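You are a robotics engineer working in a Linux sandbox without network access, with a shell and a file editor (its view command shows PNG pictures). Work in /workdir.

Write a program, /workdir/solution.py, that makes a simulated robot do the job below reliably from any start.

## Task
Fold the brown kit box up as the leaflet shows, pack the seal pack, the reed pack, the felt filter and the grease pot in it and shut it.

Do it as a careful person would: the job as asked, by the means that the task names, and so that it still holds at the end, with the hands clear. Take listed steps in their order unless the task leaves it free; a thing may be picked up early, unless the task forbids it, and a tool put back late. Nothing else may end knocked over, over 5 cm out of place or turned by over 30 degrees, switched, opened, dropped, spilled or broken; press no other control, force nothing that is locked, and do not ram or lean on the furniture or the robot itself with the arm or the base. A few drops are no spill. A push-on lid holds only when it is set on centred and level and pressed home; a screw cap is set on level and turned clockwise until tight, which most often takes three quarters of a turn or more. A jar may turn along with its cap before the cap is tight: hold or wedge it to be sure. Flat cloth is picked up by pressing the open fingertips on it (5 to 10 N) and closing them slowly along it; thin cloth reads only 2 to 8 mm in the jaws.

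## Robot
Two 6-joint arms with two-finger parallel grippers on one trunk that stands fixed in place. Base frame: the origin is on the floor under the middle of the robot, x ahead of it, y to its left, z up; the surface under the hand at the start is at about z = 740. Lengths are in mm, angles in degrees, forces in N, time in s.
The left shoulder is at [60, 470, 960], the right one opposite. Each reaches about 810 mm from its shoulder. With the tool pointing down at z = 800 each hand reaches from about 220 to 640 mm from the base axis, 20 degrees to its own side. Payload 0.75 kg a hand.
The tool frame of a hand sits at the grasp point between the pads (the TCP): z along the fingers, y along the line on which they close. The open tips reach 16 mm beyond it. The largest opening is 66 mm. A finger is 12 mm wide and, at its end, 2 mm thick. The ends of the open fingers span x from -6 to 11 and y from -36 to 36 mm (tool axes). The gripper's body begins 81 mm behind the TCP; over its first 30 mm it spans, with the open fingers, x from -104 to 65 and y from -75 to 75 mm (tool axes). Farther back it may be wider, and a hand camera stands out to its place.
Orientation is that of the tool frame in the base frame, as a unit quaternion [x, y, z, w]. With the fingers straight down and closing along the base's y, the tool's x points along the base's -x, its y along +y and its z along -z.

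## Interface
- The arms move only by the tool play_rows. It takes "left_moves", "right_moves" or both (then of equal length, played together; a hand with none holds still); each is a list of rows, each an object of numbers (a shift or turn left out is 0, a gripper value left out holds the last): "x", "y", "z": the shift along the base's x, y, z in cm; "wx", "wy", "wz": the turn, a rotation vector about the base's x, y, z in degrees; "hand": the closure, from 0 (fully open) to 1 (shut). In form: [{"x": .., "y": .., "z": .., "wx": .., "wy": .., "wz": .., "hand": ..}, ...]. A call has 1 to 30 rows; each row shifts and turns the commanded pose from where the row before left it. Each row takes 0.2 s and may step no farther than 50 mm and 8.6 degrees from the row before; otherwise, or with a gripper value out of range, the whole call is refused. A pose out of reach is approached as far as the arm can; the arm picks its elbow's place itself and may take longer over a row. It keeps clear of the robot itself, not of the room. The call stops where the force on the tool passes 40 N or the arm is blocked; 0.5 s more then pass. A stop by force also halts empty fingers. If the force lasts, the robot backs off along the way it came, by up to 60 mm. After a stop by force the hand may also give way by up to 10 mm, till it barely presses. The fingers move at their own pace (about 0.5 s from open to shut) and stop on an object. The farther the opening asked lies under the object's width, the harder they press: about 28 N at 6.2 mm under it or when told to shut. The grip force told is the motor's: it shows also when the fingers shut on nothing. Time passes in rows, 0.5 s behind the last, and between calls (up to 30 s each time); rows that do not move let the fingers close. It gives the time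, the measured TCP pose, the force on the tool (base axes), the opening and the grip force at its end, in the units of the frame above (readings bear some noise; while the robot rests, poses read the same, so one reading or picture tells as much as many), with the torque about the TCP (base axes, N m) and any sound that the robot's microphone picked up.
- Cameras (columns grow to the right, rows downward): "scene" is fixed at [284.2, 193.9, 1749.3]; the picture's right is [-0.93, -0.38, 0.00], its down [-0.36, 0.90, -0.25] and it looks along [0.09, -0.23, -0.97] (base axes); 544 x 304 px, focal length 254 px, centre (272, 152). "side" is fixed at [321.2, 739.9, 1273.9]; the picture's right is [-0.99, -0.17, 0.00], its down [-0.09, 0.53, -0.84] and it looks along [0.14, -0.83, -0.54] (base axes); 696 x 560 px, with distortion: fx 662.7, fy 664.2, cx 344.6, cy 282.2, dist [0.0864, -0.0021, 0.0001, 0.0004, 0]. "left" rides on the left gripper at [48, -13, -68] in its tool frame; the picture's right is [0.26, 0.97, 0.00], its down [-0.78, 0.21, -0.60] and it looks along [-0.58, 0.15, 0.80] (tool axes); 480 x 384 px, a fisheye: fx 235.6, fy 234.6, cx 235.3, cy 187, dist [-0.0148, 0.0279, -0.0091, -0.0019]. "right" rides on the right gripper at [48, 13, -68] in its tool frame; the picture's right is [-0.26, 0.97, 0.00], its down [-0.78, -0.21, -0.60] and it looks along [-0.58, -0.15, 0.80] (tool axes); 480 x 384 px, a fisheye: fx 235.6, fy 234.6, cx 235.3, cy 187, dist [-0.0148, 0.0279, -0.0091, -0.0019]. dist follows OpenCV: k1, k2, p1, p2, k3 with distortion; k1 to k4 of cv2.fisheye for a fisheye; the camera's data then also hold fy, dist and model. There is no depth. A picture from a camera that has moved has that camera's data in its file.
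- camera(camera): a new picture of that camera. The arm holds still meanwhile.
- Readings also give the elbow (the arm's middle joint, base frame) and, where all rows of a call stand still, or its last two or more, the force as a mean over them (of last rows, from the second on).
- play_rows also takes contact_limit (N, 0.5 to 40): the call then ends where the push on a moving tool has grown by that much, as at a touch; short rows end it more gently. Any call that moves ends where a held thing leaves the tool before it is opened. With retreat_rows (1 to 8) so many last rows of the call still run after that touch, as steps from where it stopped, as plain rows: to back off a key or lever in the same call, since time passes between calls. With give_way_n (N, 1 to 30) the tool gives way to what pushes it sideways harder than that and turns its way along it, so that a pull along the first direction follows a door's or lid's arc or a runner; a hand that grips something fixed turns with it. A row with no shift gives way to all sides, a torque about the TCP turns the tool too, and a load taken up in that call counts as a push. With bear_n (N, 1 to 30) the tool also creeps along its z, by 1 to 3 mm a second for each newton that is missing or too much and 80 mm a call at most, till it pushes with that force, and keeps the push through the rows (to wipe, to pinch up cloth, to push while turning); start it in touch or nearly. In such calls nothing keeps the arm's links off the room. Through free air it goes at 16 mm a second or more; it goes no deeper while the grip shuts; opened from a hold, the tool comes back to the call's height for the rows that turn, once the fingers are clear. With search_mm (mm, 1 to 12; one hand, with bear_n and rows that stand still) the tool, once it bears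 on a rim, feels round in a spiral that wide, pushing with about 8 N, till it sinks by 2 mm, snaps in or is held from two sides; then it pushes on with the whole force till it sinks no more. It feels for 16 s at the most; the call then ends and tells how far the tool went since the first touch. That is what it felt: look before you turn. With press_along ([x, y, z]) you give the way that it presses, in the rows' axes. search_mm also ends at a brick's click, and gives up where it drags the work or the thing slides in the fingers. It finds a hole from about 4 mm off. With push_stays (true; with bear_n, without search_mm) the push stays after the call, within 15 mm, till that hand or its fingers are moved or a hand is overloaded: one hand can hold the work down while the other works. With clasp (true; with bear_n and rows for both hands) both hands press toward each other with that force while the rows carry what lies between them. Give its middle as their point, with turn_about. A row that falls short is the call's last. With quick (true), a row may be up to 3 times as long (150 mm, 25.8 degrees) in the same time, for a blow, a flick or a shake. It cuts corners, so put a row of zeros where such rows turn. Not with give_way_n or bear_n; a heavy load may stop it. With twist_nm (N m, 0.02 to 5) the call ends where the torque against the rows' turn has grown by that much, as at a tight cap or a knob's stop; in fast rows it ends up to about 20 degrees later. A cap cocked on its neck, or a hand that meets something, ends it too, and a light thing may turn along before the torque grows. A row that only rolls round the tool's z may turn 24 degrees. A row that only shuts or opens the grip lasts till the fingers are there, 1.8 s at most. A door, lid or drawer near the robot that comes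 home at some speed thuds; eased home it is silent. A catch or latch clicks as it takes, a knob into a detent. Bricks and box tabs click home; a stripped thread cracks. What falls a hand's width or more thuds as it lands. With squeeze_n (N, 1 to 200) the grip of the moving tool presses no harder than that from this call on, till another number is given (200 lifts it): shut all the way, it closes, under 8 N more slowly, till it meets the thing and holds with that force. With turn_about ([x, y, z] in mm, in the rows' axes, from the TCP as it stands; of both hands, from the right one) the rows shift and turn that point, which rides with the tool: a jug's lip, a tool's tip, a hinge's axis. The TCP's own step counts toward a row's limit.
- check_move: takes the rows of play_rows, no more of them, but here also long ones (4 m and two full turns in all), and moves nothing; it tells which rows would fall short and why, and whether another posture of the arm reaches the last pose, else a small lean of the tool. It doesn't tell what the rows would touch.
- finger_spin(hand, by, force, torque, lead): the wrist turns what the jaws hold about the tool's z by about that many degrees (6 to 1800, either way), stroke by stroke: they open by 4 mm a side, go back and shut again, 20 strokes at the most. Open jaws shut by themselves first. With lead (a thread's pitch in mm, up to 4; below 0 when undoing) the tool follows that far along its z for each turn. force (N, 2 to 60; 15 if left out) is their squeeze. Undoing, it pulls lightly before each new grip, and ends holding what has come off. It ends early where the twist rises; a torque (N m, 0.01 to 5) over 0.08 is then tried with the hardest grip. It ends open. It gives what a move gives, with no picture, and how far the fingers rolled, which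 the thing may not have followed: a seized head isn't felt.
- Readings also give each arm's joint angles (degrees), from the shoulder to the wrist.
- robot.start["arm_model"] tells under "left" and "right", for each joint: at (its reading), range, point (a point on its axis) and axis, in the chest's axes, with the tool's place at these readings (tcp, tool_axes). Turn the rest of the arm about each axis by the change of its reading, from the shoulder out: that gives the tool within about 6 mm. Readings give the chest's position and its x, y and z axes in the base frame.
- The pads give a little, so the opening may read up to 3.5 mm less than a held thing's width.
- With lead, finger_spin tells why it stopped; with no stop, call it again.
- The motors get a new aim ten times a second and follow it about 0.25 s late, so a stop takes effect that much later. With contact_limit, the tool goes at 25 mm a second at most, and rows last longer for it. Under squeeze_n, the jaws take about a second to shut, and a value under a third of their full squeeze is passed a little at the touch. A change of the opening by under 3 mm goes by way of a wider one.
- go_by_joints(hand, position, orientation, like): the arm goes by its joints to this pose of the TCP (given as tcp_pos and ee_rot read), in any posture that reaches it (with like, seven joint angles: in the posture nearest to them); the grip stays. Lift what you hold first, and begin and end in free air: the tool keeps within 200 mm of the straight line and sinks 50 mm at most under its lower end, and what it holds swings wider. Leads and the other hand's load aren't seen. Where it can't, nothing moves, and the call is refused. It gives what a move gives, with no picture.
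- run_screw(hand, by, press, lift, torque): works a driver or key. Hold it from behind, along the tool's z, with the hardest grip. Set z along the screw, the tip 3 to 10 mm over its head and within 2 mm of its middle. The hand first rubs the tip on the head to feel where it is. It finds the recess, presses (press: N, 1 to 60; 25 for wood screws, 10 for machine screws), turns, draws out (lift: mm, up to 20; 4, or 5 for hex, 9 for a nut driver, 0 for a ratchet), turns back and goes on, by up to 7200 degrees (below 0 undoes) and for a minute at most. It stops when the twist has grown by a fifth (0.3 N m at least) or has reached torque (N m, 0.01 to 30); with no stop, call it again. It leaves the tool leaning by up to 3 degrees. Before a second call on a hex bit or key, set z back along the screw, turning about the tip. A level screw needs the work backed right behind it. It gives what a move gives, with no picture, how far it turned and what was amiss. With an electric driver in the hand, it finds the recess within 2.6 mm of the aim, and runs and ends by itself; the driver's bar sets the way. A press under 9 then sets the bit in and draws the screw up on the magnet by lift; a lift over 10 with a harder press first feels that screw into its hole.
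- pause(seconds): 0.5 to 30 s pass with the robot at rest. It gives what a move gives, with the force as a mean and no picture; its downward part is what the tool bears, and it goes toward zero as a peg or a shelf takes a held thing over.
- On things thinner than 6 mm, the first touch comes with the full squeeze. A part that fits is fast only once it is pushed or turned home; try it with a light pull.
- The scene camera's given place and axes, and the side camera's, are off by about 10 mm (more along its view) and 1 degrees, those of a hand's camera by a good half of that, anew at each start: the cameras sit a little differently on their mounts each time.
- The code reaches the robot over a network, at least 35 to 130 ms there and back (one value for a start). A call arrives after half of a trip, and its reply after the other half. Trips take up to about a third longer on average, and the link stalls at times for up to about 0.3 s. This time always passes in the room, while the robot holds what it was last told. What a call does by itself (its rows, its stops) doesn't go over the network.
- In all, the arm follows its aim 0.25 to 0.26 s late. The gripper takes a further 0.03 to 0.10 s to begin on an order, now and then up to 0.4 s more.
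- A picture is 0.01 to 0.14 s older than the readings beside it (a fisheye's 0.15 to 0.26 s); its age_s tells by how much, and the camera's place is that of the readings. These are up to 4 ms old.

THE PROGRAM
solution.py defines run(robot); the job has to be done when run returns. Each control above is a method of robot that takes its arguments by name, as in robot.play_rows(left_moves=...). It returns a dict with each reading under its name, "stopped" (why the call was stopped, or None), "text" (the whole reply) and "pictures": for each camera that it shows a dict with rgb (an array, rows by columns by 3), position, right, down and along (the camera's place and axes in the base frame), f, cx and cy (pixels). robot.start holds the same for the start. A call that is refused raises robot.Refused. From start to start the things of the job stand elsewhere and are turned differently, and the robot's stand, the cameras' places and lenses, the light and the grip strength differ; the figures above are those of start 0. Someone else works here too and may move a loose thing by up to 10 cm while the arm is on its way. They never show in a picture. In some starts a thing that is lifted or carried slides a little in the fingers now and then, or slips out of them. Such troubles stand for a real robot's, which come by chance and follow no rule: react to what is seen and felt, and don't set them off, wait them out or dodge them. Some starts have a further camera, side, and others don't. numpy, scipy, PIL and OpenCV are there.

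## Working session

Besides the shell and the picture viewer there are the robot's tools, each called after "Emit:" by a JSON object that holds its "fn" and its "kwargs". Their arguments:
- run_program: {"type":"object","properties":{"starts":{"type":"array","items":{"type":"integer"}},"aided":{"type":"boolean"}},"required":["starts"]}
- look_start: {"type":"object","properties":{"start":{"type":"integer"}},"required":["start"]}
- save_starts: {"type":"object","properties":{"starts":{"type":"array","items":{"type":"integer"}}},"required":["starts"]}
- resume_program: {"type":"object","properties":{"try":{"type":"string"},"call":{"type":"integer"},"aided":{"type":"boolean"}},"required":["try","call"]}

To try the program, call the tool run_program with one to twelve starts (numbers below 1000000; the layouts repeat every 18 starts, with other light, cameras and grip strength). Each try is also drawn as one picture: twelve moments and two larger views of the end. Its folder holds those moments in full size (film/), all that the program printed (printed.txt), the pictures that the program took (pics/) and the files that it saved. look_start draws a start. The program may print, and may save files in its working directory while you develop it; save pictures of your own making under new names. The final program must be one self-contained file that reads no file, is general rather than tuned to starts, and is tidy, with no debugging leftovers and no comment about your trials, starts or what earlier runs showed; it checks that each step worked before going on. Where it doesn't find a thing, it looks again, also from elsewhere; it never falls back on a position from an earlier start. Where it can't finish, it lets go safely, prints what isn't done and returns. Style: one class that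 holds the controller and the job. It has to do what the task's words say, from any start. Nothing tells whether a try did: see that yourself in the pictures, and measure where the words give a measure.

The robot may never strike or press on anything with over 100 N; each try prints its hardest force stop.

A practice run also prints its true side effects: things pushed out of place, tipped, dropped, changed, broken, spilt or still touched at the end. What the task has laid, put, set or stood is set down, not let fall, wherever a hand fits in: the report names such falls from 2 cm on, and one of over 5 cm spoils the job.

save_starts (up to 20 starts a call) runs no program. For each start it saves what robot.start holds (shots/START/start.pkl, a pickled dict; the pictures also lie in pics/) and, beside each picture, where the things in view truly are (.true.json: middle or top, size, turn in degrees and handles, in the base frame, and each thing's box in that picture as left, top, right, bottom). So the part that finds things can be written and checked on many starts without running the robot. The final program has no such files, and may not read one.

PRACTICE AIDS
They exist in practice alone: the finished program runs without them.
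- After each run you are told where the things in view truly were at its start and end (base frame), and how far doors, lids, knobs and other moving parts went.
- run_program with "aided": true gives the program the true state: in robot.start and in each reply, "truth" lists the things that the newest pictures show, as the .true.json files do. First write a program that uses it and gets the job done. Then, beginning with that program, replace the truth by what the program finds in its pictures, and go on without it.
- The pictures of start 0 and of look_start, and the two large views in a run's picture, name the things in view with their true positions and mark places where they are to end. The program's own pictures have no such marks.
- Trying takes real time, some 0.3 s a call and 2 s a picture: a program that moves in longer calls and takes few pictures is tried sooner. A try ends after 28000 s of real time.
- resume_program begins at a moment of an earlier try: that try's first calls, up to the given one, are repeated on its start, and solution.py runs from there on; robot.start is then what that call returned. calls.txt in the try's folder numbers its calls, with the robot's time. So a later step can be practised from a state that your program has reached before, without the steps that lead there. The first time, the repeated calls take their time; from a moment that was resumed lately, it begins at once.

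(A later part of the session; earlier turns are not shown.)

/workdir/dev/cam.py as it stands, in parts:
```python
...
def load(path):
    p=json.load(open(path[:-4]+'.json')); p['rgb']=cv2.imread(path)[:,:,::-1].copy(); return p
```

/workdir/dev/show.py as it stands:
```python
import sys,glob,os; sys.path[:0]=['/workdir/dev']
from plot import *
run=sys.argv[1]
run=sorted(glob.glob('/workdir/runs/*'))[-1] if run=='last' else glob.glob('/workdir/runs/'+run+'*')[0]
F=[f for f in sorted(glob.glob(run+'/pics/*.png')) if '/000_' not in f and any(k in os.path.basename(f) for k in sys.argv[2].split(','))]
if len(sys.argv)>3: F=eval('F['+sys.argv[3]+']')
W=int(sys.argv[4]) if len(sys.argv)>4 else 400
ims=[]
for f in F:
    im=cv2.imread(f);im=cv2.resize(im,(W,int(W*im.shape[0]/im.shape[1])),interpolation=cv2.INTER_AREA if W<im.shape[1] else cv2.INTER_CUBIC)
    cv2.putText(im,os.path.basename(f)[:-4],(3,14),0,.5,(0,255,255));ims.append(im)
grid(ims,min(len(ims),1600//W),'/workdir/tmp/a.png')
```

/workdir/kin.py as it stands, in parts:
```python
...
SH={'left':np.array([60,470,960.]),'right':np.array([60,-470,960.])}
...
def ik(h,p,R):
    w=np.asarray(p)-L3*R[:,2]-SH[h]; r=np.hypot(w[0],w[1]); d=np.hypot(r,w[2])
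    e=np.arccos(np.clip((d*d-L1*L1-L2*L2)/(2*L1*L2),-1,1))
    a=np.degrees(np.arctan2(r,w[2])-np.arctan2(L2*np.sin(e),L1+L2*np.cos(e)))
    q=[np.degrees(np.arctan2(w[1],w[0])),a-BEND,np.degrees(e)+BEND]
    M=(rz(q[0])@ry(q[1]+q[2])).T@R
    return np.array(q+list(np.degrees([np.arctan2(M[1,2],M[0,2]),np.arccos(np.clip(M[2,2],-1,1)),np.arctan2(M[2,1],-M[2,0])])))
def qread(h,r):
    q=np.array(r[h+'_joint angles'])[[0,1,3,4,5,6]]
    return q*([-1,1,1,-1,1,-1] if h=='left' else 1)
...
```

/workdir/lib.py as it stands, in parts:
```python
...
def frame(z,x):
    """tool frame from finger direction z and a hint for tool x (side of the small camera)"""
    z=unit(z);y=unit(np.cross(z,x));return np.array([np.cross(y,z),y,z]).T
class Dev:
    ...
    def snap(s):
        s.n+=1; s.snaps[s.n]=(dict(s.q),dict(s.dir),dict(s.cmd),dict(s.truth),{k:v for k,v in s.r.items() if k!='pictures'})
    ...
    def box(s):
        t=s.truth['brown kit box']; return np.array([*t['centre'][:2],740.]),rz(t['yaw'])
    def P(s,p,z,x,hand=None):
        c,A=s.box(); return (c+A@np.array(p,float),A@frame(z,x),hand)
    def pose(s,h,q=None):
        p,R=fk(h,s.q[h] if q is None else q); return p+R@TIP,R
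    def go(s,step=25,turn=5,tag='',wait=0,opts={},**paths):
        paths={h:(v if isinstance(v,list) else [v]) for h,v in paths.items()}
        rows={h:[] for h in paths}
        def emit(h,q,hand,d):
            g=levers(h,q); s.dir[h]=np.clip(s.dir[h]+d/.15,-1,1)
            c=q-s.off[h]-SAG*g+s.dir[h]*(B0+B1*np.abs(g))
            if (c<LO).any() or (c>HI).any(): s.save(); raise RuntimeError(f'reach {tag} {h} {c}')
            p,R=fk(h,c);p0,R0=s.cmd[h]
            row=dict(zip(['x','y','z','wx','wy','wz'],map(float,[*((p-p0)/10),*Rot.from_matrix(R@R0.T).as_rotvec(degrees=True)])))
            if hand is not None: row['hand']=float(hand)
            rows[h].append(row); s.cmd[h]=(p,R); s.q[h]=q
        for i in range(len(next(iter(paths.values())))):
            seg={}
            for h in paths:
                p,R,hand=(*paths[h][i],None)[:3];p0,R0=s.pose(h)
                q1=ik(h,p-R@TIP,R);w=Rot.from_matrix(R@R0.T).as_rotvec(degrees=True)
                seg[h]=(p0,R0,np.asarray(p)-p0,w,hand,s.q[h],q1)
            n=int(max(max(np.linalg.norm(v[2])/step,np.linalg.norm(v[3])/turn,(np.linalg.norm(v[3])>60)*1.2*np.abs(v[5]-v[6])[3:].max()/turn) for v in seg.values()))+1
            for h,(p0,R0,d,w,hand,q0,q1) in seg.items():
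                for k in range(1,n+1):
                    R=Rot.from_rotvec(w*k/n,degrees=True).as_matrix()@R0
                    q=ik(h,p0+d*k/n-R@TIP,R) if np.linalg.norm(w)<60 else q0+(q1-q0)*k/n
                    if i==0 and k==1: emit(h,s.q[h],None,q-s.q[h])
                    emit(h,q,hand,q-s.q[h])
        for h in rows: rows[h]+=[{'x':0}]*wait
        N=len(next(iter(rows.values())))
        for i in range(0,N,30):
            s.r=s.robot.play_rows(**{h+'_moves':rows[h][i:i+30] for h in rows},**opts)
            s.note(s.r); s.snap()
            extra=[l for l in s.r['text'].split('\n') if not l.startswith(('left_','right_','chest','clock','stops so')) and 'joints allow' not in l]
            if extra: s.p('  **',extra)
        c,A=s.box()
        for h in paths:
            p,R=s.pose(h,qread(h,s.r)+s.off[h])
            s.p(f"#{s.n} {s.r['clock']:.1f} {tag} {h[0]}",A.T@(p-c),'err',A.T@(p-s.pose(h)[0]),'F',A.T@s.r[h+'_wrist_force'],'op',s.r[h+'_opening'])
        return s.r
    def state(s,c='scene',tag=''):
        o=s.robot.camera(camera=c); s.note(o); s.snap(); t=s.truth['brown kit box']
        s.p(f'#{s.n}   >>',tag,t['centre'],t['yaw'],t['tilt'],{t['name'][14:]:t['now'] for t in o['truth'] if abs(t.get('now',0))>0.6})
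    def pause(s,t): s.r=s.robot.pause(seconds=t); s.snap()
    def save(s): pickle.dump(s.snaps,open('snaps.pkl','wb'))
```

View /workdir/tmp/a.png

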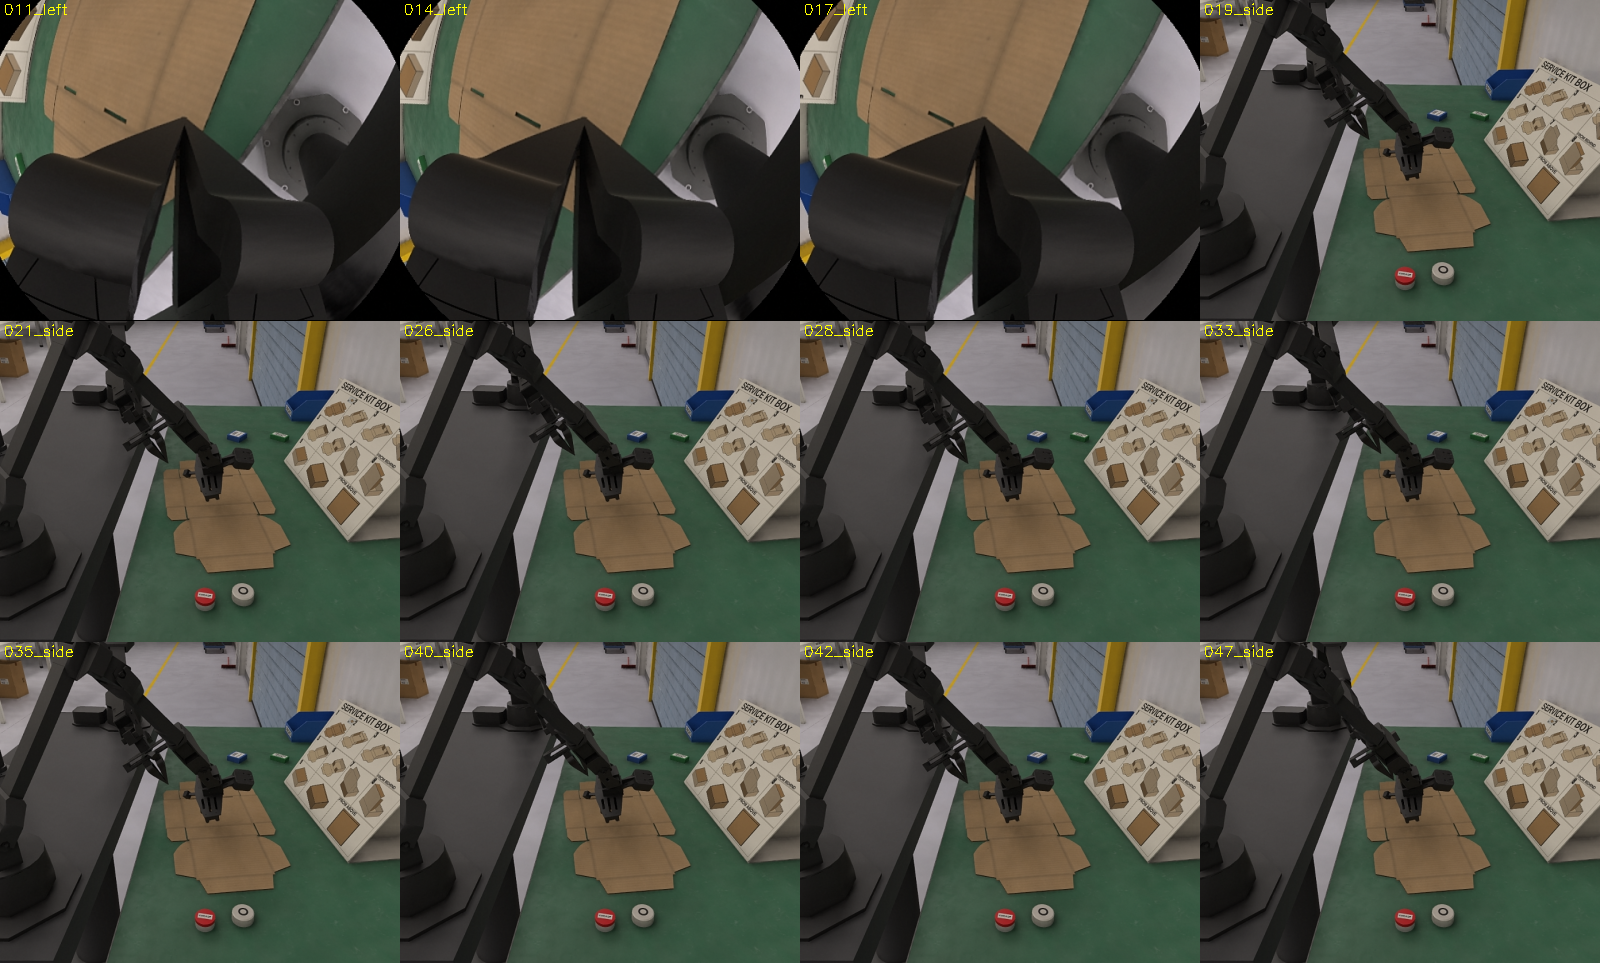

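```bash
cd /workdir; python3 - <<'E'
import pickle,numpy as np,cv2
def ray(p,u,v,z):
    r=p['right']*(u-p['cx'])/p['f']+p['down']*(v-p['cy'])/p['f']+p['along']
    return (p['position']+r*(z-p['position'][2])/r[2]).round()
p=pickle.load(open('/workdir/shots/4/start.pkl','rb'))['pictures']['scene']
print(ray(p,598-544,548-304,833),ray(p,800-544,548-304,833))
p=pickle.load(open('/workdir/shots/0/start.pkl','rb'))['pictures']['scene']
print(ray(p,360,42,833),ray(p,464,74,833))
E
python3 - <<'E'
s=open('/workdir/lib.py').read()
s=s.replace("""    def P(s,p,z,x,hand=None):
        c,A=s.box(); return (c+A@np.array(p,float),A@frame(z,x),hand)""","""    def P(s,p,z,x,hand=None,y=0):
        c,A=s.box(); R=A@frame(z,x); return (c+A@np.array(p,float)-y*R[:,1],R,hand)""")
s=s.replace("            if extra: s.p('  **',extra)","            if extra: s.p('  **',extra)\n            if 'out of reach' in s.r['text']: s.save(); raise RuntimeError('reach')")
open('/workdir/lib.py','w').write(s)
E
cat > solution.py <<'E'
import sys,os
sys.path.insert(0,'/workdir')
from lib import *
def run(robot):
    d=Dev(robot,12)
    zl=[-.17,.3,-1]; xl=[0,-1,0]
    print(frame(zl,xl))
    Y=34*np.sign(frame(zl,xl)[0,1])
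    zr=[-.1,-.45,-1]; xr=[1,0,0]
    d.go(right=d.P([0,70,60],zr,xr,1),left=d.P([155,-40,60],zl,xl,0,Y))
    d.go(right=d.P([0,70,8],zr,xr,1),left=d.P([155,-40,8],zl,xl,0,Y),step=10)
    for z in (4,1,-2,-5):
        d.go(right=d.P([0,70,z*2-4],zr,xr,1),left=d.P([155,-40,z],zl,xl,0,Y),step=3,tag=z)
    d.state('left')
    arc=lambda a,r:d.P([91.5+r*np.cos(np.radians(a)),-40,1.5+r*np.sin(np.radians(a))],zl,xl,0,Y)
    d.go(left=d.P([137,-40,-3],zl,xl,0,Y),step=3,tag='push');d.state('left')
    d.go(left=[arc(5,44),arc(15,44)],step=3,tag='lift');d.state('left')
    for a in (30,60,90,120):
        d.go(left=[arc(b,42) for b in range(15,a+1,15)],step=12,tag=a);d.state('side','held')
        d.go(left=[arc(b,42) for b in range(a,14,-15)],step=12,tag=a);d.state('side','free')
        d.pause(3);d.state('scene','later')
    d.pause(20);d.state('scene','later')
    d.save()
E
```

```text
[182. 589. 833.] [185. -37. 833.]
[ 209. -603.  833.] [-225. -616.  833.]
```

Emit:
{"fn": "run_program", "kwargs": {"starts": [12], "aided": true}}

```text
start 12: the program crashed; ended at 6 s after 2 calls; force stops 0; side effects: none; picture: runs/006_start12/film.png
truly, at the start (base frame, mm): brown kit box middle [409.0, -28.0, 741.0], turned -171.0 degrees; seal pack middle [495.0, 354.0, 750.0], turned -125.0 degrees; brown kit box inside top [409.0, -30.0, 743.0], turned -171.0 degrees; reed pack middle [653.0, 356.0, 749.0], turned -38.0 degrees; felt filter middle [459.0, -431.0, 750.0], turned 19.0 degrees; grease pot middle [387.0, -447.0, 750.0], turned -8.0 degrees; brown kit box inner wall middle [383.0, 137.0, 741.0], turned to -0.0 degrees (shut 90.0, open 0.0); brown kit box wall top middle [388.0, 108.0, 741.0], turned to -0.0 degrees (shut 90.0, open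 0.0); brown kit box front wall middle [392.0, 79.0, 741.0], turned to -0.0 degrees (shut 90.0, open 0.0); brown kit box right front ear middle [276.0, 59.0, 741.0], turned to -0.0 degrees (shut 90.0, open 0.0); brown kit box right back ear middle [309.0, -153.0, 741.0], turned to 0.0 degrees (shut 90.0, open 0.0); brown kit box right side middle [292.0, -47.0, 741.0], turned to 0.0 degrees (shut 90.0, open 0.0); brown kit box left front ear middle [509.0, 96.0, 741.0], turned to -0.0 degrees (shut 90.0, open 0.0); brown kit box right lid wing middle [337.0, -257.0, 741.0], turned to 0.0 degrees (shut 90.0, open 0.0); brown kit box back wall middle [426.0, -135.0, 741.0], turned to -0.0 degrees (shut 90.0, open 0.0); brown kit box lid middle [442.0, -237.0, 741.0], turned to 0.0 degrees (shut 90.0, open 0.0)
truly, at the end (base frame, mm): brown kit box middle [409.0, -28.0, 741.0], turned -171.0 degrees; seal pack middle [495.0, 354.0, 750.0], turned -125.0 degrees; brown kit box inside top [409.0, -30.0, 743.0], turned -171.0 degrees; reed pack middle [653.0, 356.0, 749.0], turned -38.0 degrees; felt filter middle [459.0, -431.0, 750.0], turned 19.0 degrees; grease pot middle [387.0, -447.0, 750.0], turned -8.0 degrees; brown kit box back wall middle [426.0, -135.0, 741.0], turned to -0.0 degrees (shut 90.0, open 0.0); brown kit box right side middle [292.0, -47.0, 741.0], turned to 0.0 degrees (shut 90.0, open 0.0); brown kit box right front ear middle [276.0, 59.0, 741.0], turned to -0.0 degrees (shut 90.0, open 0.0); brown kit box left back ear middle [543.0, -116.0, 741.0], turned to 0.0 degrees (shut 90.0, open 0.0); brown kit box right back ear middle [309.0, -153.0, 741.0], turned to 0.0 degrees (shut 90.0, open 0.0); brown kit box lid middle [442.0, -237.0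, 741.0], turned to 0.0 degrees (shut 90.0, open 0.0); brown kit box left side middle [526.0, -10.0, 741.0], turned to 0.0 degrees (shut 90.0, open 0.0); brown kit box front wall middle [392.0, 79.0, 741.0], turned to -0.0 degrees (shut 90.0, open 0.0); brown kit box wall top middle [388.0, 108.0, 741.0], turned to -0.0 degrees (shut 90.0, open 0.0); brown kit box left lid wing middle [549.0, -223.0, 741.0], turned to 0.0 degrees (shut 90.0, open 0.0)
truly, parts that move: brown kit box inner wall turns from 90 (shut) to 0 (open) degrees: -0 at the start, -0 to -0 on the way, -0 at the end; brown kit box wall top turns from 90 (shut) to 0 (open) degrees: -0 at the start, -0 to -0 on the way, -0 at the end; brown kit box front wall turns from 90 (shut) to 0 (open) degrees: -0 at the start, -0 to -0 on the way, -0 at the end; brown kit box right front ear turns from 90 (shut) to 0 (open) degrees: -0 at the start, -0 to -0 on the way, -0 at the end; brown kit box right back ear turns from 90 (shut) to 0 (open) degrees: 0 at the start, 0 to 0 on the way, 0 at the end; brown kit box right side turns from 90 (shut) to 0 (open) degrees: 0 at the start, 0 to 0 on the way, 0 at the end; brown kit box left front ear turns from 90 (shut) to 0 (open) degrees: -0 at the start, -0 to -0 on the way, -0 at the end; brown kit box right lid wing turns from 90 (shut) to 0 (open) degrees: 0 at the start, 0 to 0 on the way, 0 at the end
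[[-0.  -1.  -0.2]
 [-1.   0.   0.3]
 [-0.3  0.2 -0.9]]
Traceback (most recent call last):
  File "solution.py", line 11, in run
    d.go(right=d.P([0,70,8],zr,xr,1),left=d.P([155,-40,8],zl,xl,0,Y),step=10)
    ~~~~^^^^^^^^^^^^^^^^^^^^^^^^^^^^^^^^^^^^^^^^^^^^^^^^^^^^^^^^^^^^^^^^^^^^^
  File "/workdir/lib.py", line 64, in go
    if 'out of reach' in s.r['text']: s.save(); raise RuntimeError('reach')
                                                ^^^^^^^^^^^^^^^^^^^^^^^^^^^
RuntimeError: reach
```

```bash
cd /workdir; cat $(ls -d runs/* | tail -1)/log.txt; python3 dev/show.py last left,side 0:12
```

```text
#1 4.5  r [-1.9 70.8 57.6] err [-1.9  0.8 -2.4] F [6.6 3.  3.2] op 0.0
#1 4.5  l [123.5 -42.4  59.1] err [ 2.  -2.4 -6.6] F [-0.2 -1.1  2.4] op 66.0
  ** ["left hand out of reach, approached as far as the arm can: row 6 (row 6: the arm would meet the robot's body; short by 9.0 mm and 0.0 degrees)"]Traceback (most recent call last):
  File "/workdir/dev/show.py", line 12, in <module>
    grid(ims,min(len(ims),1600//W),'/workdir/tmp/a.png')
    ~~~~^^^^^^^^^^^^^^^^^^^^^^^^^^^^^^^^^^^^^^^^^^^^^^^^
  File "/workdir/dev/plot.py", line 19, in grid
    H=max(i.shape[0] for i in ims);W=max(i.shape[1] for i in ims)
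ValueError: max() iterable argument is empty
```

View /workdir/tmp/a.png

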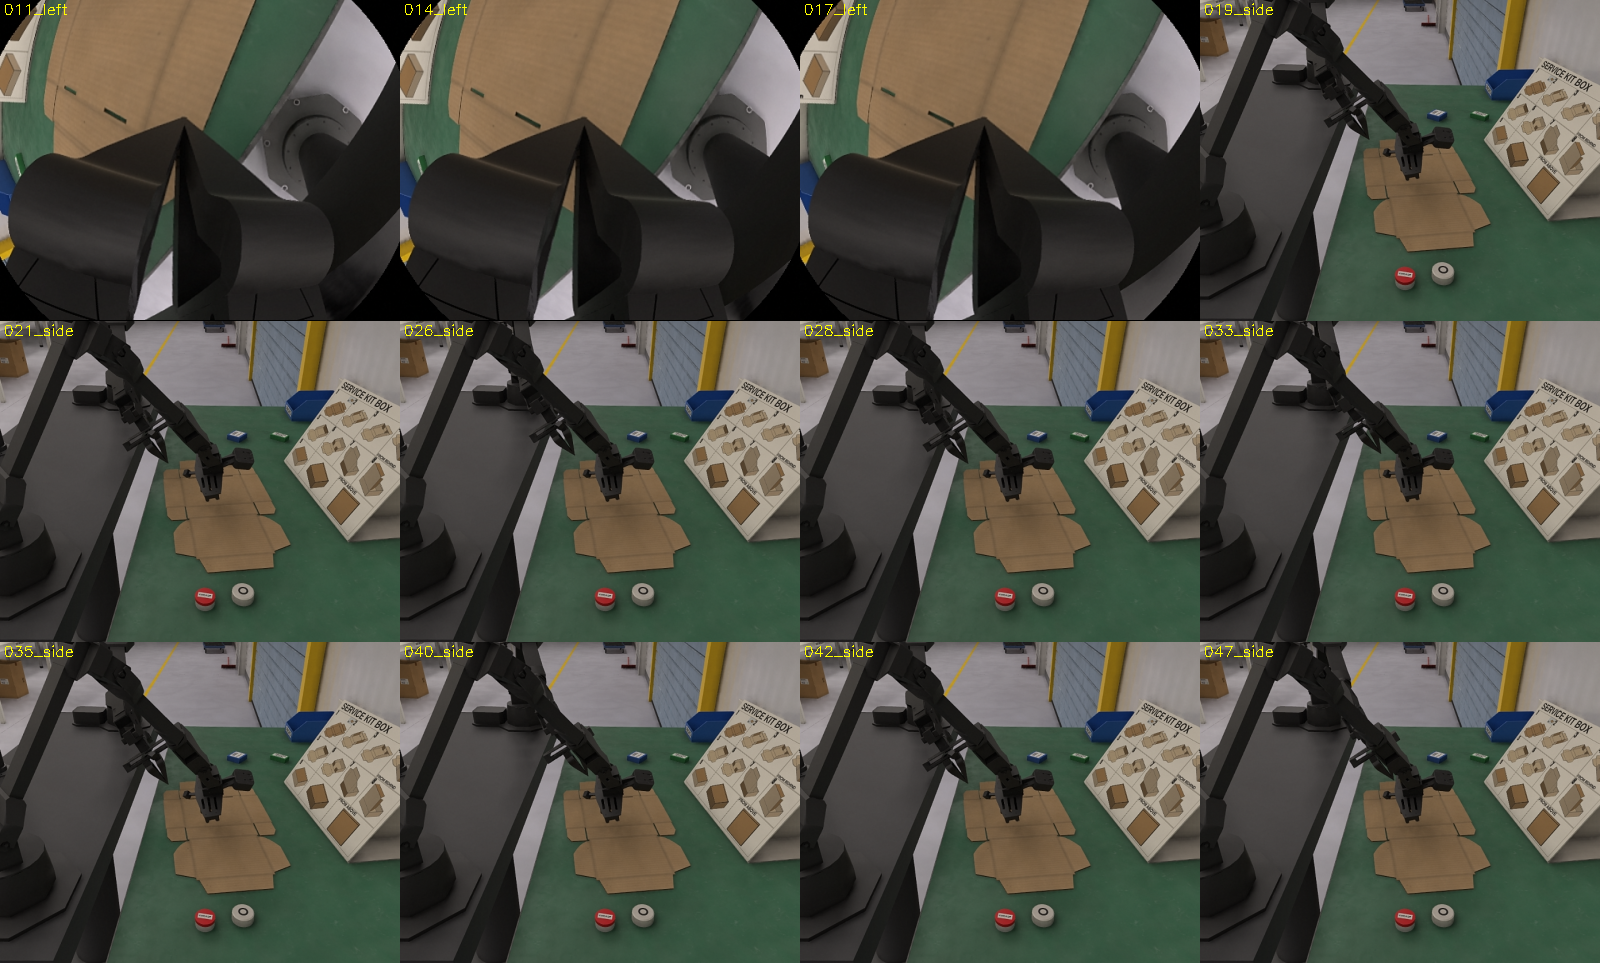

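```bash
cd /workdir; sed -i 's/Dev(robot,12)/Dev(robot,0)/; /print(frame/d' solution.py
```

```text
(no output)
```

Emit:
{"fn": "run_program", "kwargs": {"starts": [0], "aided": true}}

```text
start 0: the program ran to its end; ended at 68 s after 37 calls; force stops 1, the hardest at 42 N; side effects: kit box is still touched; picture: runs/007_start0/film.png
truly, at the start (base frame, mm): brown kit box middle [449.0, 33.0, 741.0], turned 168.0 degrees; seal pack middle [344.0, 286.0, 750.0], turned -65.0 degrees; brown kit box inside top [448.0, 31.0, 743.0], turned 168.0 degrees; reed pack middle [499.0, 286.0, 749.0], turned -170.0 degrees; felt filter middle [575.0, -433.0, 750.0], turned 25.0 degrees; grease pot middle [417.0, -387.0, 750.0], turned -102.0 degrees; brown kit box lid middle [406.0, -174.0, 741.0], turned to 0.0 degrees (shut 90.0, open 0.0); brown kit box lid flap middle [386.0, -271.0, 741.0], turned to 0.0 degrees (shut 90.0, open 0.0); brown kit box right lid wing middle [300.0, -156.0, 741.0], turned to 0.0 degrees (shut 90.0, open 0.0); brown kit box left lid wing middle [511.0, -199.0, 741.0], turned to 0.0 degrees (shut 90.0, open 0.0); brown kit box back wall middle [427.0, -74.0, 741.0], turned to -0.0 degrees (shut 90.0, open 0.0); brown kit box right front ear middle [355.0, 162.0, 741.0], turned to -0.0 degrees (shut 90.0, open 0.0); brown kit box right back ear middle [311.0, -49.0, 741.0], turned to 0.0 degrees (shut 90.0, open 0.0); brown kit box right side middle [333.0, 56.0, 741.0], turned to 0.0 degrees (shut 90.0, open 0.0); brown kit box front wall middle [470.0, 139.0, 741.0], turned to -0.0 degrees (shut 90.0, open 0.0); brown kit box left back ear middle [543.0, -97.0, 741.0], turned to 0.0 degrees (shut 90.0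, open 0.0)
truly, at the end (base frame, mm): brown kit box middle [450.0, 33.0, 741.0], turned 168.0 degrees; seal pack middle [344.0, 286.0, 750.0], turned -65.0 degrees; brown kit box inside top [449.0, 32.0, 743.0], turned 168.0 degrees; reed pack middle [499.0, 286.0, 749.0], turned -170.0 degrees; felt filter middle [575.0, -433.0, 750.0], turned 25.0 degrees; grease pot middle [417.0, -387.0, 750.0], turned -102.0 degrees; brown kit box back wall middle [428.0, -73.0, 742.0], turned to 0.0 degrees (shut 90.0, open 0.0); brown kit box right side middle [334.0, 57.0, 742.0], turned to 0.0 degrees (shut 90.0, open 0.0); brown kit box right front ear middle [356.0, 163.0, 742.0], turned to -0.0 degrees (shut 90.0, open 0.0); brown kit box left back ear middle [543.0, -96.0, 742.0], turned to 0.1 degrees (shut 90.0, open 0.0); brown kit box right back ear middle [312.0, -48.0, 742.0], turned to 0.1 degrees (shut 90.0, open 0.0); brown kit box left side middle [565.0, 10.0, 742.0], turned to 0.0 degrees (shut 90.0, open 0.0); brown kit box lid middle [407.0, -173.0, 742.0], turned to -0.0 degrees (shut 90.0, open 0.0); brown kit box front wall middle [471.0, 140.0, 741.0], turned to -0.0 degrees (shut 90.0, open 0.0); brown kit box wall top middle [477.0, 169.0, 741.0], turned to 0.0 degrees (shut 90.0, open 0.0); brown kit box left lid wing middle [512.0, -198.0, 742.0], turned to -0.0 degrees (shut 90.0, open 0.0)
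truly, parts that move: brown kit box lid turns from 90 (shut) to 0 (open) degrees: 0 at the start, -0.1 to 0 on the way, -0 at the end; brown kit box lid flap turns from 90 (shut) to 0 (open) degrees: 0 at the start, 0 to 0 on the way, 0 at the end; brown kit box right lid wing turns from 90 (shut) to 0 (open) degrees: 0 at the start, 0 to 0 on the way, 0 at the end; brown kit box left lid wing turns from 90 (shut) to 0 (open) degrees: 0 at the start, 0 to 0 on the way, -0 at the end; brown kit box back wall turns from 90 (shut) to 0 (open) degrees: -0 at the start, -0 to 0.1 on the way, 0 at the end; brown kit box right front ear turns from 90 (shut) to 0 (open) degrees: -0 at the start, -0 to -0 on the way, -0 at the end; brown kit box right back ear turns from 90 (shut) to 0 (open) degrees: 0 at the start, 0 to 0.1 on the way, 0.1 at the end; brown kit box right side turns from 90 (shut) to 0 (open) degrees: 0 at the start, 0 to 0.1 on the way, 0 at the end
```

```bash
cd /workdir; cat $(ls -d runs/* | tail -1)/log.txt; python3 dev/show.py last left,side 0:12
```

```text
#1 6.3  r [ 0.6 70.3 57. ] err [ 0.6  0.3 -3. ] F [6.2 9.3 2.7] op 0.0
#1 6.3  l [122.8 -40.3  61.5] err [ 1.3 -0.3 -4.2] F [-2.4  1.6  3.6] op 66.0
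#2 8.3  r [ 4.5 71.8  3.7] err [ 4.5  1.8 -4.3] F [6.3 9.7 9.3] op 0.0
#2 8.3  l [122.7 -43.6   8.9] err [ 1.3 -3.6 -4.8] F [-1.5  0.3  3.2] op 66.0
#3 9.5 4 r [ 2.  69.3  3.3] err [ 2.  -0.7 -0.7] F [ 3.9  7.5 10. ] op 0.0
#3 9.5 4 l [122.8 -43.4   6.8] err [ 1.3 -3.4 -2.9] F [ 1.9 -3.5 10.2] op 66.0
#4 10.7 1 r [ 0.5 66.8  3.8] err [ 0.5 -3.2  5.8] F [ 7.7 14.4 14.5] op 0.0
#4 10.7 1 l [122.5 -43.    7. ] err [ 1.1 -3.   0.3] F [ 5.  -8.7 16.8] op 66.0
#5 11.9 -2 r [-0.8 64.6  2.9] err [-0.8 -5.4 10.9] F [ 9.8 16.  18.7] op 0.0
#5 11.9 -2 l [122.1 -43.4   7. ] err [ 0.7 -3.4  3.3] F [ 13.2 -12.6  23. ] op 66.0
#6 13.5 -5 r [-2.5 62.   3.1] err [-2.5 -8.  17.1] F [ 8.9 16.5 22.1] op 0.0
#6 13.5 -5 l [122.7 -43.1   6.3] err [ 1.2 -3.1  5.6] F [ 15.6 -14.2  29. ] op 66.0
#7   >>  [449.0, 33.0, 741.0] 168.0 0 {}
  ** ['stopped in row 2 (left hand): the force on the tool passed its limit at 42 N (the readings are from after the stop); the commanded pose is now the measured one']
#8 14.6 push l [122.6 -43.    7.2] err [19.1 -3.   4.5] F [ 3.2 -2.9  6.5] op 66.0
#9   >>  [449.0, 33.0, 741.0] 168.0 0 {}
#10 16.7 lift l [118.7 -42.5  29.7] err [18.3 -2.5 11.1] F [ 2.6 -1.6 -5.4] op 66.0
#11   >>  [449.0, 33.0, 741.0] 168.0 0 {}
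#12 18.0 30 l [114.9 -41.4  37.3] err [19.6 -1.6  9.1] F [ 2.6 -1.2 -5.6] op 66.0
#13   >> held [450.0, 33.0, 741.0] 168.0 0 {}
#14 19.3 30 l [121.  -43.5  24. ] err [22.5 -3.5  6. ] F [-3.9  1.3  3.8] op 66.0
#15   >> free [450.0, 33.0, 741.0] 168.0 0 {}
#17   >> later [450.0, 33.0, 741.0] 168.0 0 {}
#18 24.8 60 l [ 99.5 -42.4  52.5] err [20.5 -2.4  8.9] F [ 4.7 -3.7 -1.7] op 66.0
#19   >> held [450.0, 33.0, 741.0] 168.0 0 {}
#20 26.5 60 l [120.4 -44.   24.9] err [21.9 -4.   6.9] F [-3.7  1.4  4.2] op 66.0
#21   >> free [450.0, 33.0, 741.0] 168.0 0 {}
#23   >> later [450.0, 33.0, 741.0] 168.0 0 {}
#24 32.4 90 l [ 77.7 -43.1  57. ] err [19.7 -3.1  7.8] F [ 9.3 -4.7  1.3] op 66.0
#25   >> held [450.0, 33.0, 741.0] 168.0 0 {}
#26 34.5 90 l [118.4 -45.   25.3] err [19.9 -5.   7.2] F [-3.   1.5  3.1] op 66.0
#27   >> free [450.0, 33.0, 741.0] 168.0 0 {}
#29   >> later [450.0, 33.0, 741.0] 168.0 0 {}
#30 40.8 120 l [ 57.2 -42.5  49.2] err [20.2 -2.5  5.6] F [ 8.9 -5.2  1.9] op 66.0
#31   >> held [450.0, 33.0, 741.0] 168.0 0 {}
#32 43.3 120 l [122.7 -43.8  24.5] err [24.1 -3.8  6.4] F [-2.8  1.8  2.9] op 66.0
#33   >> free [450.0, 33.0, 741.0] 168.0 0 {}
#35   >> later [450.0, 33.0, 741.0] 168.0 0 {}
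#37   >> later [450.0, 33.0, 741.0] 168.0 0 {}
```

```bash
cd /workdir; python3 - <<'E'
s=open('/workdir/lib.py').read()
s=s.replace("if 'out of reach' in s.r['text']:","if 'out of reach' in s.r['text'] or s.r['stopped']:")
s=s.replace("        for h in paths:\n            p,R=s.pose(h,qread","        for h in (paths if tag is not None else []):\n            p,R=s.pose(h,qread")
s=s.replace("                    if i==0 and k==1: emit(h,s.q[h],None,q-s.q[h])","                    if i==0 and k==1 and pre: emit(h,s.q[h],None,q-s.q[h])").replace("opts={},**paths","opts={},pre=True,**paths")
s+='''    def sync(s):
        for h in SH:
            p,R=s.cmd[h]; p=p+[0,0,-15]
            s.r=s.robot.go_by_joints(hand=h,position=list(map(float,p)),orientation=list(map(float,Rot.from_matrix(R).as_quat()))); s.cmd[h]=(p,R)
            s.q[h]=qread(h,s.r)+s.off[h]; s.snap()
            s.p('sync',s.r['clock'],s.r[h+'_tcp_pos']-p,qread(h,s.r)-ik(h,p,R))
    def now(s,h): return s.pose(h,qread(h,s.r)+s.off[h])
    def rel(s,h,d,hand=None,**k):
        p,R=s.pose(h); return s.go(**{h:(p+s.box()[1]@np.array(d,float),R,hand)},**k)
    def touch(s,h,f=2,dz=1.5):
        f0=s.r[h+'_wrist_force'][2];F=[]
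        for i in range(14):
            s.rel(h,[0,0,-dz],tag=None,pre=False); F.append((round(s.now(h)[0][2]-740,1).item(),s.r[h+'_wrist_force'][2]))
            if F[-1][1]>min(f0,4)+f: break
        s.p('touch',h,f0,F)
    def grip(s,h,v,n=4,**k):
        v0=1-s.r[h+'_opening']/66
        s.r=s.robot.play_rows(**{h+'_moves':[{'hand':float(np.clip(v0+(v-v0)*(i+1)/n,0,1))} for i in range(n)]},**k); s.snap()
        c,A=s.box(); s.p(f'#{s.n} grip',A.T@(s.now(h)[0]-c),'F',A.T@s.r[h+'_wrist_force'],s.r[h+'_opening'],s.r[h+'_finger_force'])
'''
open('/workdir/lib.py','w').write(s)
E
cat > solution.py <<'E'
import sys,os
sys.path.insert(0,'/workdir')
from lib import *
def run(robot):
    d=Dev(robot,0); d.sync()
    zl=[-.09,.3,-1]; xl=[0,-1,0]
    Y=34*np.sign(frame(zl,xl)[0,1])
    zr=[-.1,-.45,-1]; xr=[1,0,0]
    d.go(right=d.P([0,70,60],zr,xr,1),left=d.P([152,-40,60],zl,xl,0,Y))
    d.go(right=d.P([0,70,13],zr,xr,1),left=d.P([152,-40,10],zl,xl,0,Y),step=10)
    d.touch('right',10,2.5); d.touch('left')
    d.state('left')
    d.grip('left',.4); Y*=.6; d.state('left')
    arc=lambda a,r:d.P([91.5+r*np.cos(np.radians(a)),-40,1.5+r*np.sin(np.radians(a))],zl,xl,None,Y)
    d.go(left=[arc(5,46),arc(15,44)],step=3,tag='lift');d.state('left')
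    for a in (30,60,90,120):
        d.go(left=[arc(b,42) for b in range(15,a+1,15)],step=12,tag=a);d.state('side','held')
        d.go(left=[arc(b,42) for b in range(a,14,-15)],step=12,tag=None);d.state('side','free')
        d.pause(3);d.state('scene','later')
    d.pause(20);d.state('scene','later')
    d.save()
E
```

```text
(no output)
```

Emit:
{"fn": "run_program", "kwargs": {"starts": [0], "aided": true}}

```text
start 0: the program ran to its end; ended at 73 s after 45 calls; force stops 0; side effects: kit box is still touched; picture: runs/008_start0/film.png
truly, at the start (base frame, mm): brown kit box middle [449.0, 33.0, 741.0], turned 168.0 degrees; seal pack middle [344.0, 286.0, 750.0], turned -65.0 degrees; brown kit box inside top [448.0, 31.0, 743.0], turned 168.0 degrees; reed pack middle [499.0, 286.0, 749.0], turned -170.0 degrees; felt filter middle [575.0, -433.0, 750.0], turned 25.0 degrees; grease pot middle [417.0, -387.0, 750.0], turned -102.0 degrees; brown kit box lid middle [406.0, -174.0, 741.0], turned to 0.0 degrees (shut 90.0, open 0.0); brown kit box lid flap middle [386.0, -271.0, 741.0], turned to 0.0 degrees (shut 90.0, open 0.0); brown kit box right lid wing middle [300.0, -156.0, 741.0], turned to 0.0 degrees (shut 90.0, open 0.0); brown kit box left lid wing middle [511.0, -199.0, 741.0], turned to 0.0 degrees (shut 90.0, open 0.0); brown kit box back wall middle [427.0, -74.0, 741.0], turned to -0.0 degrees (shut 90.0, open 0.0); brown kit box right front ear middle [355.0, 162.0, 741.0], turned to -0.0 degrees (shut 90.0, open 0.0); brown kit box right back ear middle [311.0, -49.0, 741.0], turned to 0.0 degrees (shut 90.0, open 0.0); brown kit box right side middle [333.0, 56.0, 741.0], turned to 0.0 degrees (shut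 90.0, open 0.0); brown kit box front wall middle [470.0, 139.0, 741.0], turned to -0.0 degrees (shut 90.0, open 0.0); brown kit box left back ear middle [543.0, -97.0, 741.0], turned to 0.0 degrees (shut 90.0, open 0.0)
truly, at the end (base frame, mm): brown kit box middle [459.0, 31.0, 741.0], turned 166.0 degrees; seal pack middle [344.0, 286.0, 750.0], turned -65.0 degrees; brown kit box inside top [458.0, 29.0, 743.0], turned 166.0 degrees; reed pack middle [499.0, 286.0, 749.0], turned -170.0 degrees; felt filter middle [575.0, -433.0, 750.0], turned 25.0 degrees; grease pot middle [417.0, -387.0, 750.0], turned -102.0 degrees; brown kit box back wall middle [433.0, -74.0, 741.0], turned to 0.1 degrees (shut 90.0, open 0.0); brown kit box right side middle [344.0, 59.0, 742.0], turned to 0.7 degrees (shut 90.0, open 0.0); brown kit box right front ear middle [370.0, 164.0, 742.0], turned to -0.0 degrees (shut 90.0, open 0.0); brown kit box left back ear middle [547.0, -102.0, 742.0], turned to 0.2 degrees (shut 90.0, open 0.0); brown kit box right back ear middle [318.0, -45.0, 742.0], turned to 0.0 degrees (shut 90.0, open 0.0); brown kit box front wall middle [484.0, 136.0, 742.0], turned to 0.0 degrees (shut 90.0, open 0.0); brown kit box left side middle [573.0, 3.0, 742.0], turned to 0.2 degrees (shut 90.0, open 0.0); brown kit box lid middle [408.0, -174.0, 742.0], turned to -0.1 degrees (shut 90.0, open 0.0); brown kit box wall top middle [492.0, 165.0, 742.0], turned to -0.0 degrees (shut 90.0, open 0.0); brown kit box inner wall middle [499.0, 194.0, 742.0], turned to -0.0 degrees (shut 90.0, open 0.0)
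truly, parts that move: brown kit box lid turns from 90 (shut) to 0 (open) degrees: 0 at the start, -0.1 to 0 on the way, -0.1 at the end; brown kit box lid flap turns from 90 (shut) to 0 (open) degrees: 0 at the start, 0 to 0 on the way, 0 at the end; brown kit box right lid wing turns from 90 (shut) to 0 (open) degrees: 0 at the start, 0 to 0 on the way, 0 at the end; brown kit box left lid wing turns from 90 (shut) to 0 (open) degrees: 0 at the start, 0 to 0 on the way, 0 at the end; brown kit box back wall turns from 90 (shut) to 0 (open) degrees: -0 at the start, -0 to 0.1 on the way, 0.1 at the end; brown kit box right front ear turns from 90 (shut) to 0 (open) degrees: -0 at the start, -0 to -0 on the way, -0 at the end; brown kit box right back ear turns from 90 (shut) to 0 (open) degrees: 0 at the start, 0 to 0.1 on the way, 0 at the end; brown kit box right side turns from 90 (shut) to 0 (open) degrees: 0 at the start, 0 to 3.5 on the way, 0.7 at the end
```

```bash
cd /workdir; cat $(ls -d runs/* | tail -1)/log.txt; python3 dev/show.py last left,side 0:12
```

```text
sync 0.9 [ 0.  -0.8 -4.6] [ 0.   0.9 -0.3 -0.1  0.3  0. ]
sync 1.7 [-0.2  0.3 -1.5] [-0.   0.4 -0.3  0.1  0.3 -0.1]
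#3 8.2  r [-0.5 69.5 57.8] err [-0.5 -0.5 -2.2] F [6.5 9.2 2.2] op 0.0
#3 8.2  l [118.  -40.   59.8] err [-0.1  0.  -3.2] F [-2.6  2.7  3.6] op 66.0
#4 10.2  r [ 2.4 71.6  6. ] err [ 2.4  1.6 -7. ] F [0.8 0.9 2.2] op 0.0
#4 10.2  l [117.6 -42.3   9.5] err [-0.5 -2.3 -3.5] F [-2.4  1.8  3.2] op 66.0
touch right 2.2 [(6.7, 2.8), (5.1, 3.0), (4.2, 6.3), (4.1, 6.9), (4.2, 10.8), (3.9, 11.6), (4.1, 14.5)]
touch left 3.6 [(7.1, 3.8), (4.4, 3.9), (3.6, 5.7)]
#15   >>  [449.0, 33.0, 741.0] 168.0 0 {}
#16 grip [122.5 -42.7   2.8] F [ 4.5 -3.3 10.1] 40.8 3.0
#17   >>  [450.0, 33.0, 741.0] 168.0 0 {}
#18 21.7 lift l [123.9 -40.6   5.8] err [ 5.2 -1.5 -8.9] F [ 8.2 -3.5 -6.7] op 40.6
#19   >>  [454.0, 31.0, 741.0] 167.0 0 {'right side': 3.5}
#20 23.2 30 l [110.  -35.6  23.6] err [-2.3  2.5 -0.7] F [ 2.4 -0.9 -5.9] op 39.5
#21   >> held [458.0, 30.0, 741.0] 166.0 0 {'right side': 0.8}
#23   >> free [458.0, 30.0, 741.0] 166.0 0 {'right side': 0.8}
#25   >> later [458.0, 30.0, 741.0] 166.0 0 {'right side': 0.8}
#26 29.9 60 l [ 92.2 -38.7  38.8] err [ 0.   1.3 -0.9] F [ 8.6 -4.   0.5] op 39.5
#27   >> held [458.0, 30.0, 741.0] 166.0 0 {'right side': 0.8}
#29   >> free [458.0, 30.0, 741.0] 166.0 0 {'right side': 0.8}
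#31   >> later [458.0, 30.0, 741.0] 166.0 0 {'right side': 0.8}
#32 37.5 90 l [ 72.9 -40.7  42.7] err [ 1.7 -0.7 -2.6] F [10.  -5.1  1.6] op 39.5
#33   >> held [458.0, 30.0, 741.0] 166.0 0 {'right side': 0.8}
#35   >> free [458.0, 31.0, 741.0] 166.0 0 {'right side': 0.8}
#37   >> later [458.0, 31.0, 741.0] 166.0 0 {'right side': 0.8}
#38 45.9 120 l [ 48.9 -39.2  37. ] err [-1.3  0.8 -2.7] F [10.7 -5.3  1.1] op 39.5
#39   >> held [458.0, 31.0, 741.0] 166.0 0 {'right side': 0.8}
#41   >> free [458.0, 31.0, 741.0] 166.0 0 {'right side': 0.7}
#43   >> later [458.0, 31.0, 741.0] 166.0 0 {'right side': 0.7}
#45   >> later [459.0, 31.0, 741.0] 166.0 0 {'right side': 0.7}
```

```bash
cd /workdir; python3 dev/show.py last left 0:3 520
```

```text
(no output)
```

View /workdir/tmp/a.png

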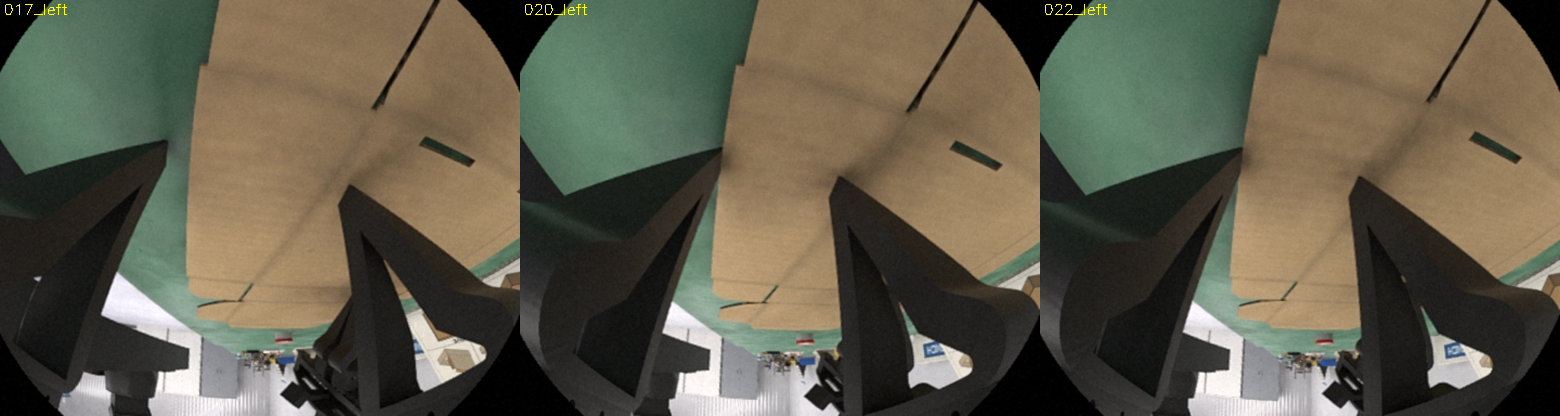

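```bash
cd /workdir; cat > solution.py <<'E'
import sys,os
sys.path.insert(0,'/workdir')
from lib import *
def run(robot):
    d=Dev(robot,0); d.sync()
    zl=[-.2,.2,-1]; xl=[0,-1,0]
    Y=33*np.sign(frame(zl,xl)[0,1])
    zr=[-.1,-.45,-1]; xr=[1,0,0]
    d.go(right=d.P([20,60,60],zr,xr,1),left=d.P([149,-30,60],zl,xl,0,Y))
    d.go(right=d.P([20,60,13],zr,xr,1),left=d.P([149,-30,10],zl,xl,0,Y),step=10)
    d.touch('right',12,3); d.touch('left')
    d.state('left')
    d.grip('left',.2); Y*=.8; d.state('left')
    arc=lambda a,r:d.P([91.5+r*np.cos(np.radians(a)),-30,r*np.sin(np.radians(a))],zl,xl,None,Y)
    for a in (2,5,10,15,20):
        d.go(left=arc(a,47),step=3,tag=a);d.state('left')
    for a in (30,60,90,120):
        d.go(left=[arc(b,44) for b in range(30,a+1,15)],step=12,tag=a);d.state('side','held')
        if a==30: continue
        d.go(left=[arc(b,44) for b in range(a,29,-15)]+[arc(15,40)],step=12,tag=None);d.state('side','free')
        d.pause(3);d.state('scene','later')
    d.pause(20);d.state('scene','later')
    d.save()
E
```

```text
(no output)
```

Emit:
{"fn": "run_program", "kwargs": {"starts": [0], "aided": true}}

```text
start 0: the program ran to its end; ended at 71 s after 50 calls; force stops 0; side effects: kit box is still touched; picture: runs/009_start0/film.png
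truly, at the start (base frame, mm): brown kit box middle [449.0, 33.0, 741.0], turned 168.0 degrees; seal pack middle [344.0, 286.0, 750.0], turned -65.0 degrees; brown kit box inside top [448.0, 31.0, 743.0], turned 168.0 degrees; reed pack middle [499.0, 286.0, 749.0], turned -170.0 degrees; felt filter middle [575.0, -433.0, 750.0], turned 25.0 degrees; grease pot middle [417.0, -387.0, 750.0], turned -102.0 degrees; brown kit box lid middle [406.0, -174.0, 741.0], turned to 0.0 degrees (shut 90.0, open 0.0); brown kit box lid flap middle [386.0, -271.0, 741.0], turned to 0.0 degrees (shut 90.0, open 0.0); brown kit box right lid wing middle [300.0, -156.0, 741.0], turned to 0.0 degrees (shut 90.0, open 0.0); brown kit box left lid wing middle [511.0, -199.0, 741.0], turned to 0.0 degrees (shut 90.0, open 0.0); brown kit box back wall middle [427.0, -74.0, 741.0], turned to -0.0 degrees (shut 90.0, open 0.0); brown kit box right front ear middle [355.0, 162.0, 741.0], turned to -0.0 degrees (shut 90.0, open 0.0); brown kit box right back ear middle [311.0, -49.0, 741.0], turned to 0.0 degrees (shut 90.0, open 0.0); brown kit box right side middle [333.0, 56.0, 741.0], turned to 0.0 degrees (shut 90.0, open 0.0); brown kit box front wall middle [470.0, 139.0, 741.0], turned to -0.0 degrees (shut 90.0, open 0.0); brown kit box left back ear middle [543.0, -97.0, 741.0], turned to 0.0 degrees (shut 90.0, open 0.0)
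truly, at the end (base frame, mm): brown kit box middle [453.0, 34.0, 741.0], turned 168.0 degrees; seal pack middle [344.0, 286.0, 750.0], turned -65.0 degrees; brown kit box inside top [453.0, 32.0, 743.0], turned 168.0 degrees; reed pack middle [499.0, 286.0, 749.0], turned -170.0 degrees; felt filter middle [575.0, -433.0, 750.0], turned 25.0 degrees; grease pot middle [417.0, -387.0, 750.0], turned -102.0 degrees; brown kit box right side middle [338.0, 59.0, 742.0], turned to 0.3 degrees (shut 90.0, open 0.0); brown kit box back wall middle [430.0, -72.0, 741.0], turned to 0.1 degrees (shut 90.0, open 0.0); brown kit box right front ear middle [361.0, 164.0, 742.0], turned to -0.0 degrees (shut 90.0, open 0.0); brown kit box right back ear middle [315.0, -46.0, 742.0], turned to 0.1 degrees (shut 90.0, open 0.0); brown kit box front wall middle [476.0, 140.0, 742.0], turned to -0.0 degrees (shut 90.0, open 0.0); brown kit box left back ear middle [545.0, -96.0, 742.0], turned to 0.1 degrees (shut 90.0, open 0.0); brown kit box left side middle [568.0, 9.0, 742.0], turned to 0.1 degrees (shut 90.0, open 0.0); brown kit box lid middle [408.0, -172.0, 742.0], turned to -0.0 degrees (shut 90.0, open 0.0); brown kit box wall top middle [483.0, 169.0, 742.0], turned to -0.0 degrees (shut 90.0, open 0.0); brown kit box inner wall middle [489.0, 198.0, 742.0], turned to -0.0 degrees (shut 90.0, open 0.0)
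truly, parts that move: brown kit box lid turns from 90 (shut) to 0 (open) degrees: 0 at the start, -0.1 to 0 on the way, -0 at the end; brown kit box lid flap turns from 90 (shut) to 0 (open) degrees: 0 at the start, 0 to 0 on the way, 0 at the end; brown kit box right lid wing turns from 90 (shut) to 0 (open) degrees: 0 at the start, 0 to 0 on the way, 0 at the end; brown kit box left lid wing turns from 90 (shut) to 0 (open) degrees: 0 at the start, 0 to 0 on the way, 0 at the end; brown kit box back wall turns from 90 (shut) to 0 (open) degrees: -0 at the start, -0 to 0.1 on the way, 0.1 at the end; brown kit box right front ear turns from 90 (shut) to 0 (open) degrees: -0 at the start, -0 to -0 on the way, -0 at the end; brown kit box right back ear turns from 90 (shut) to 0 (open) degrees: 0 at the start, 0 to 0.1 on the way, 0.1 at the end; brown kit box right side turns from 90 (shut) to 0 (open) degrees: 0 at the start, 0 to 5.6 on the way, 0.3 at the end
```

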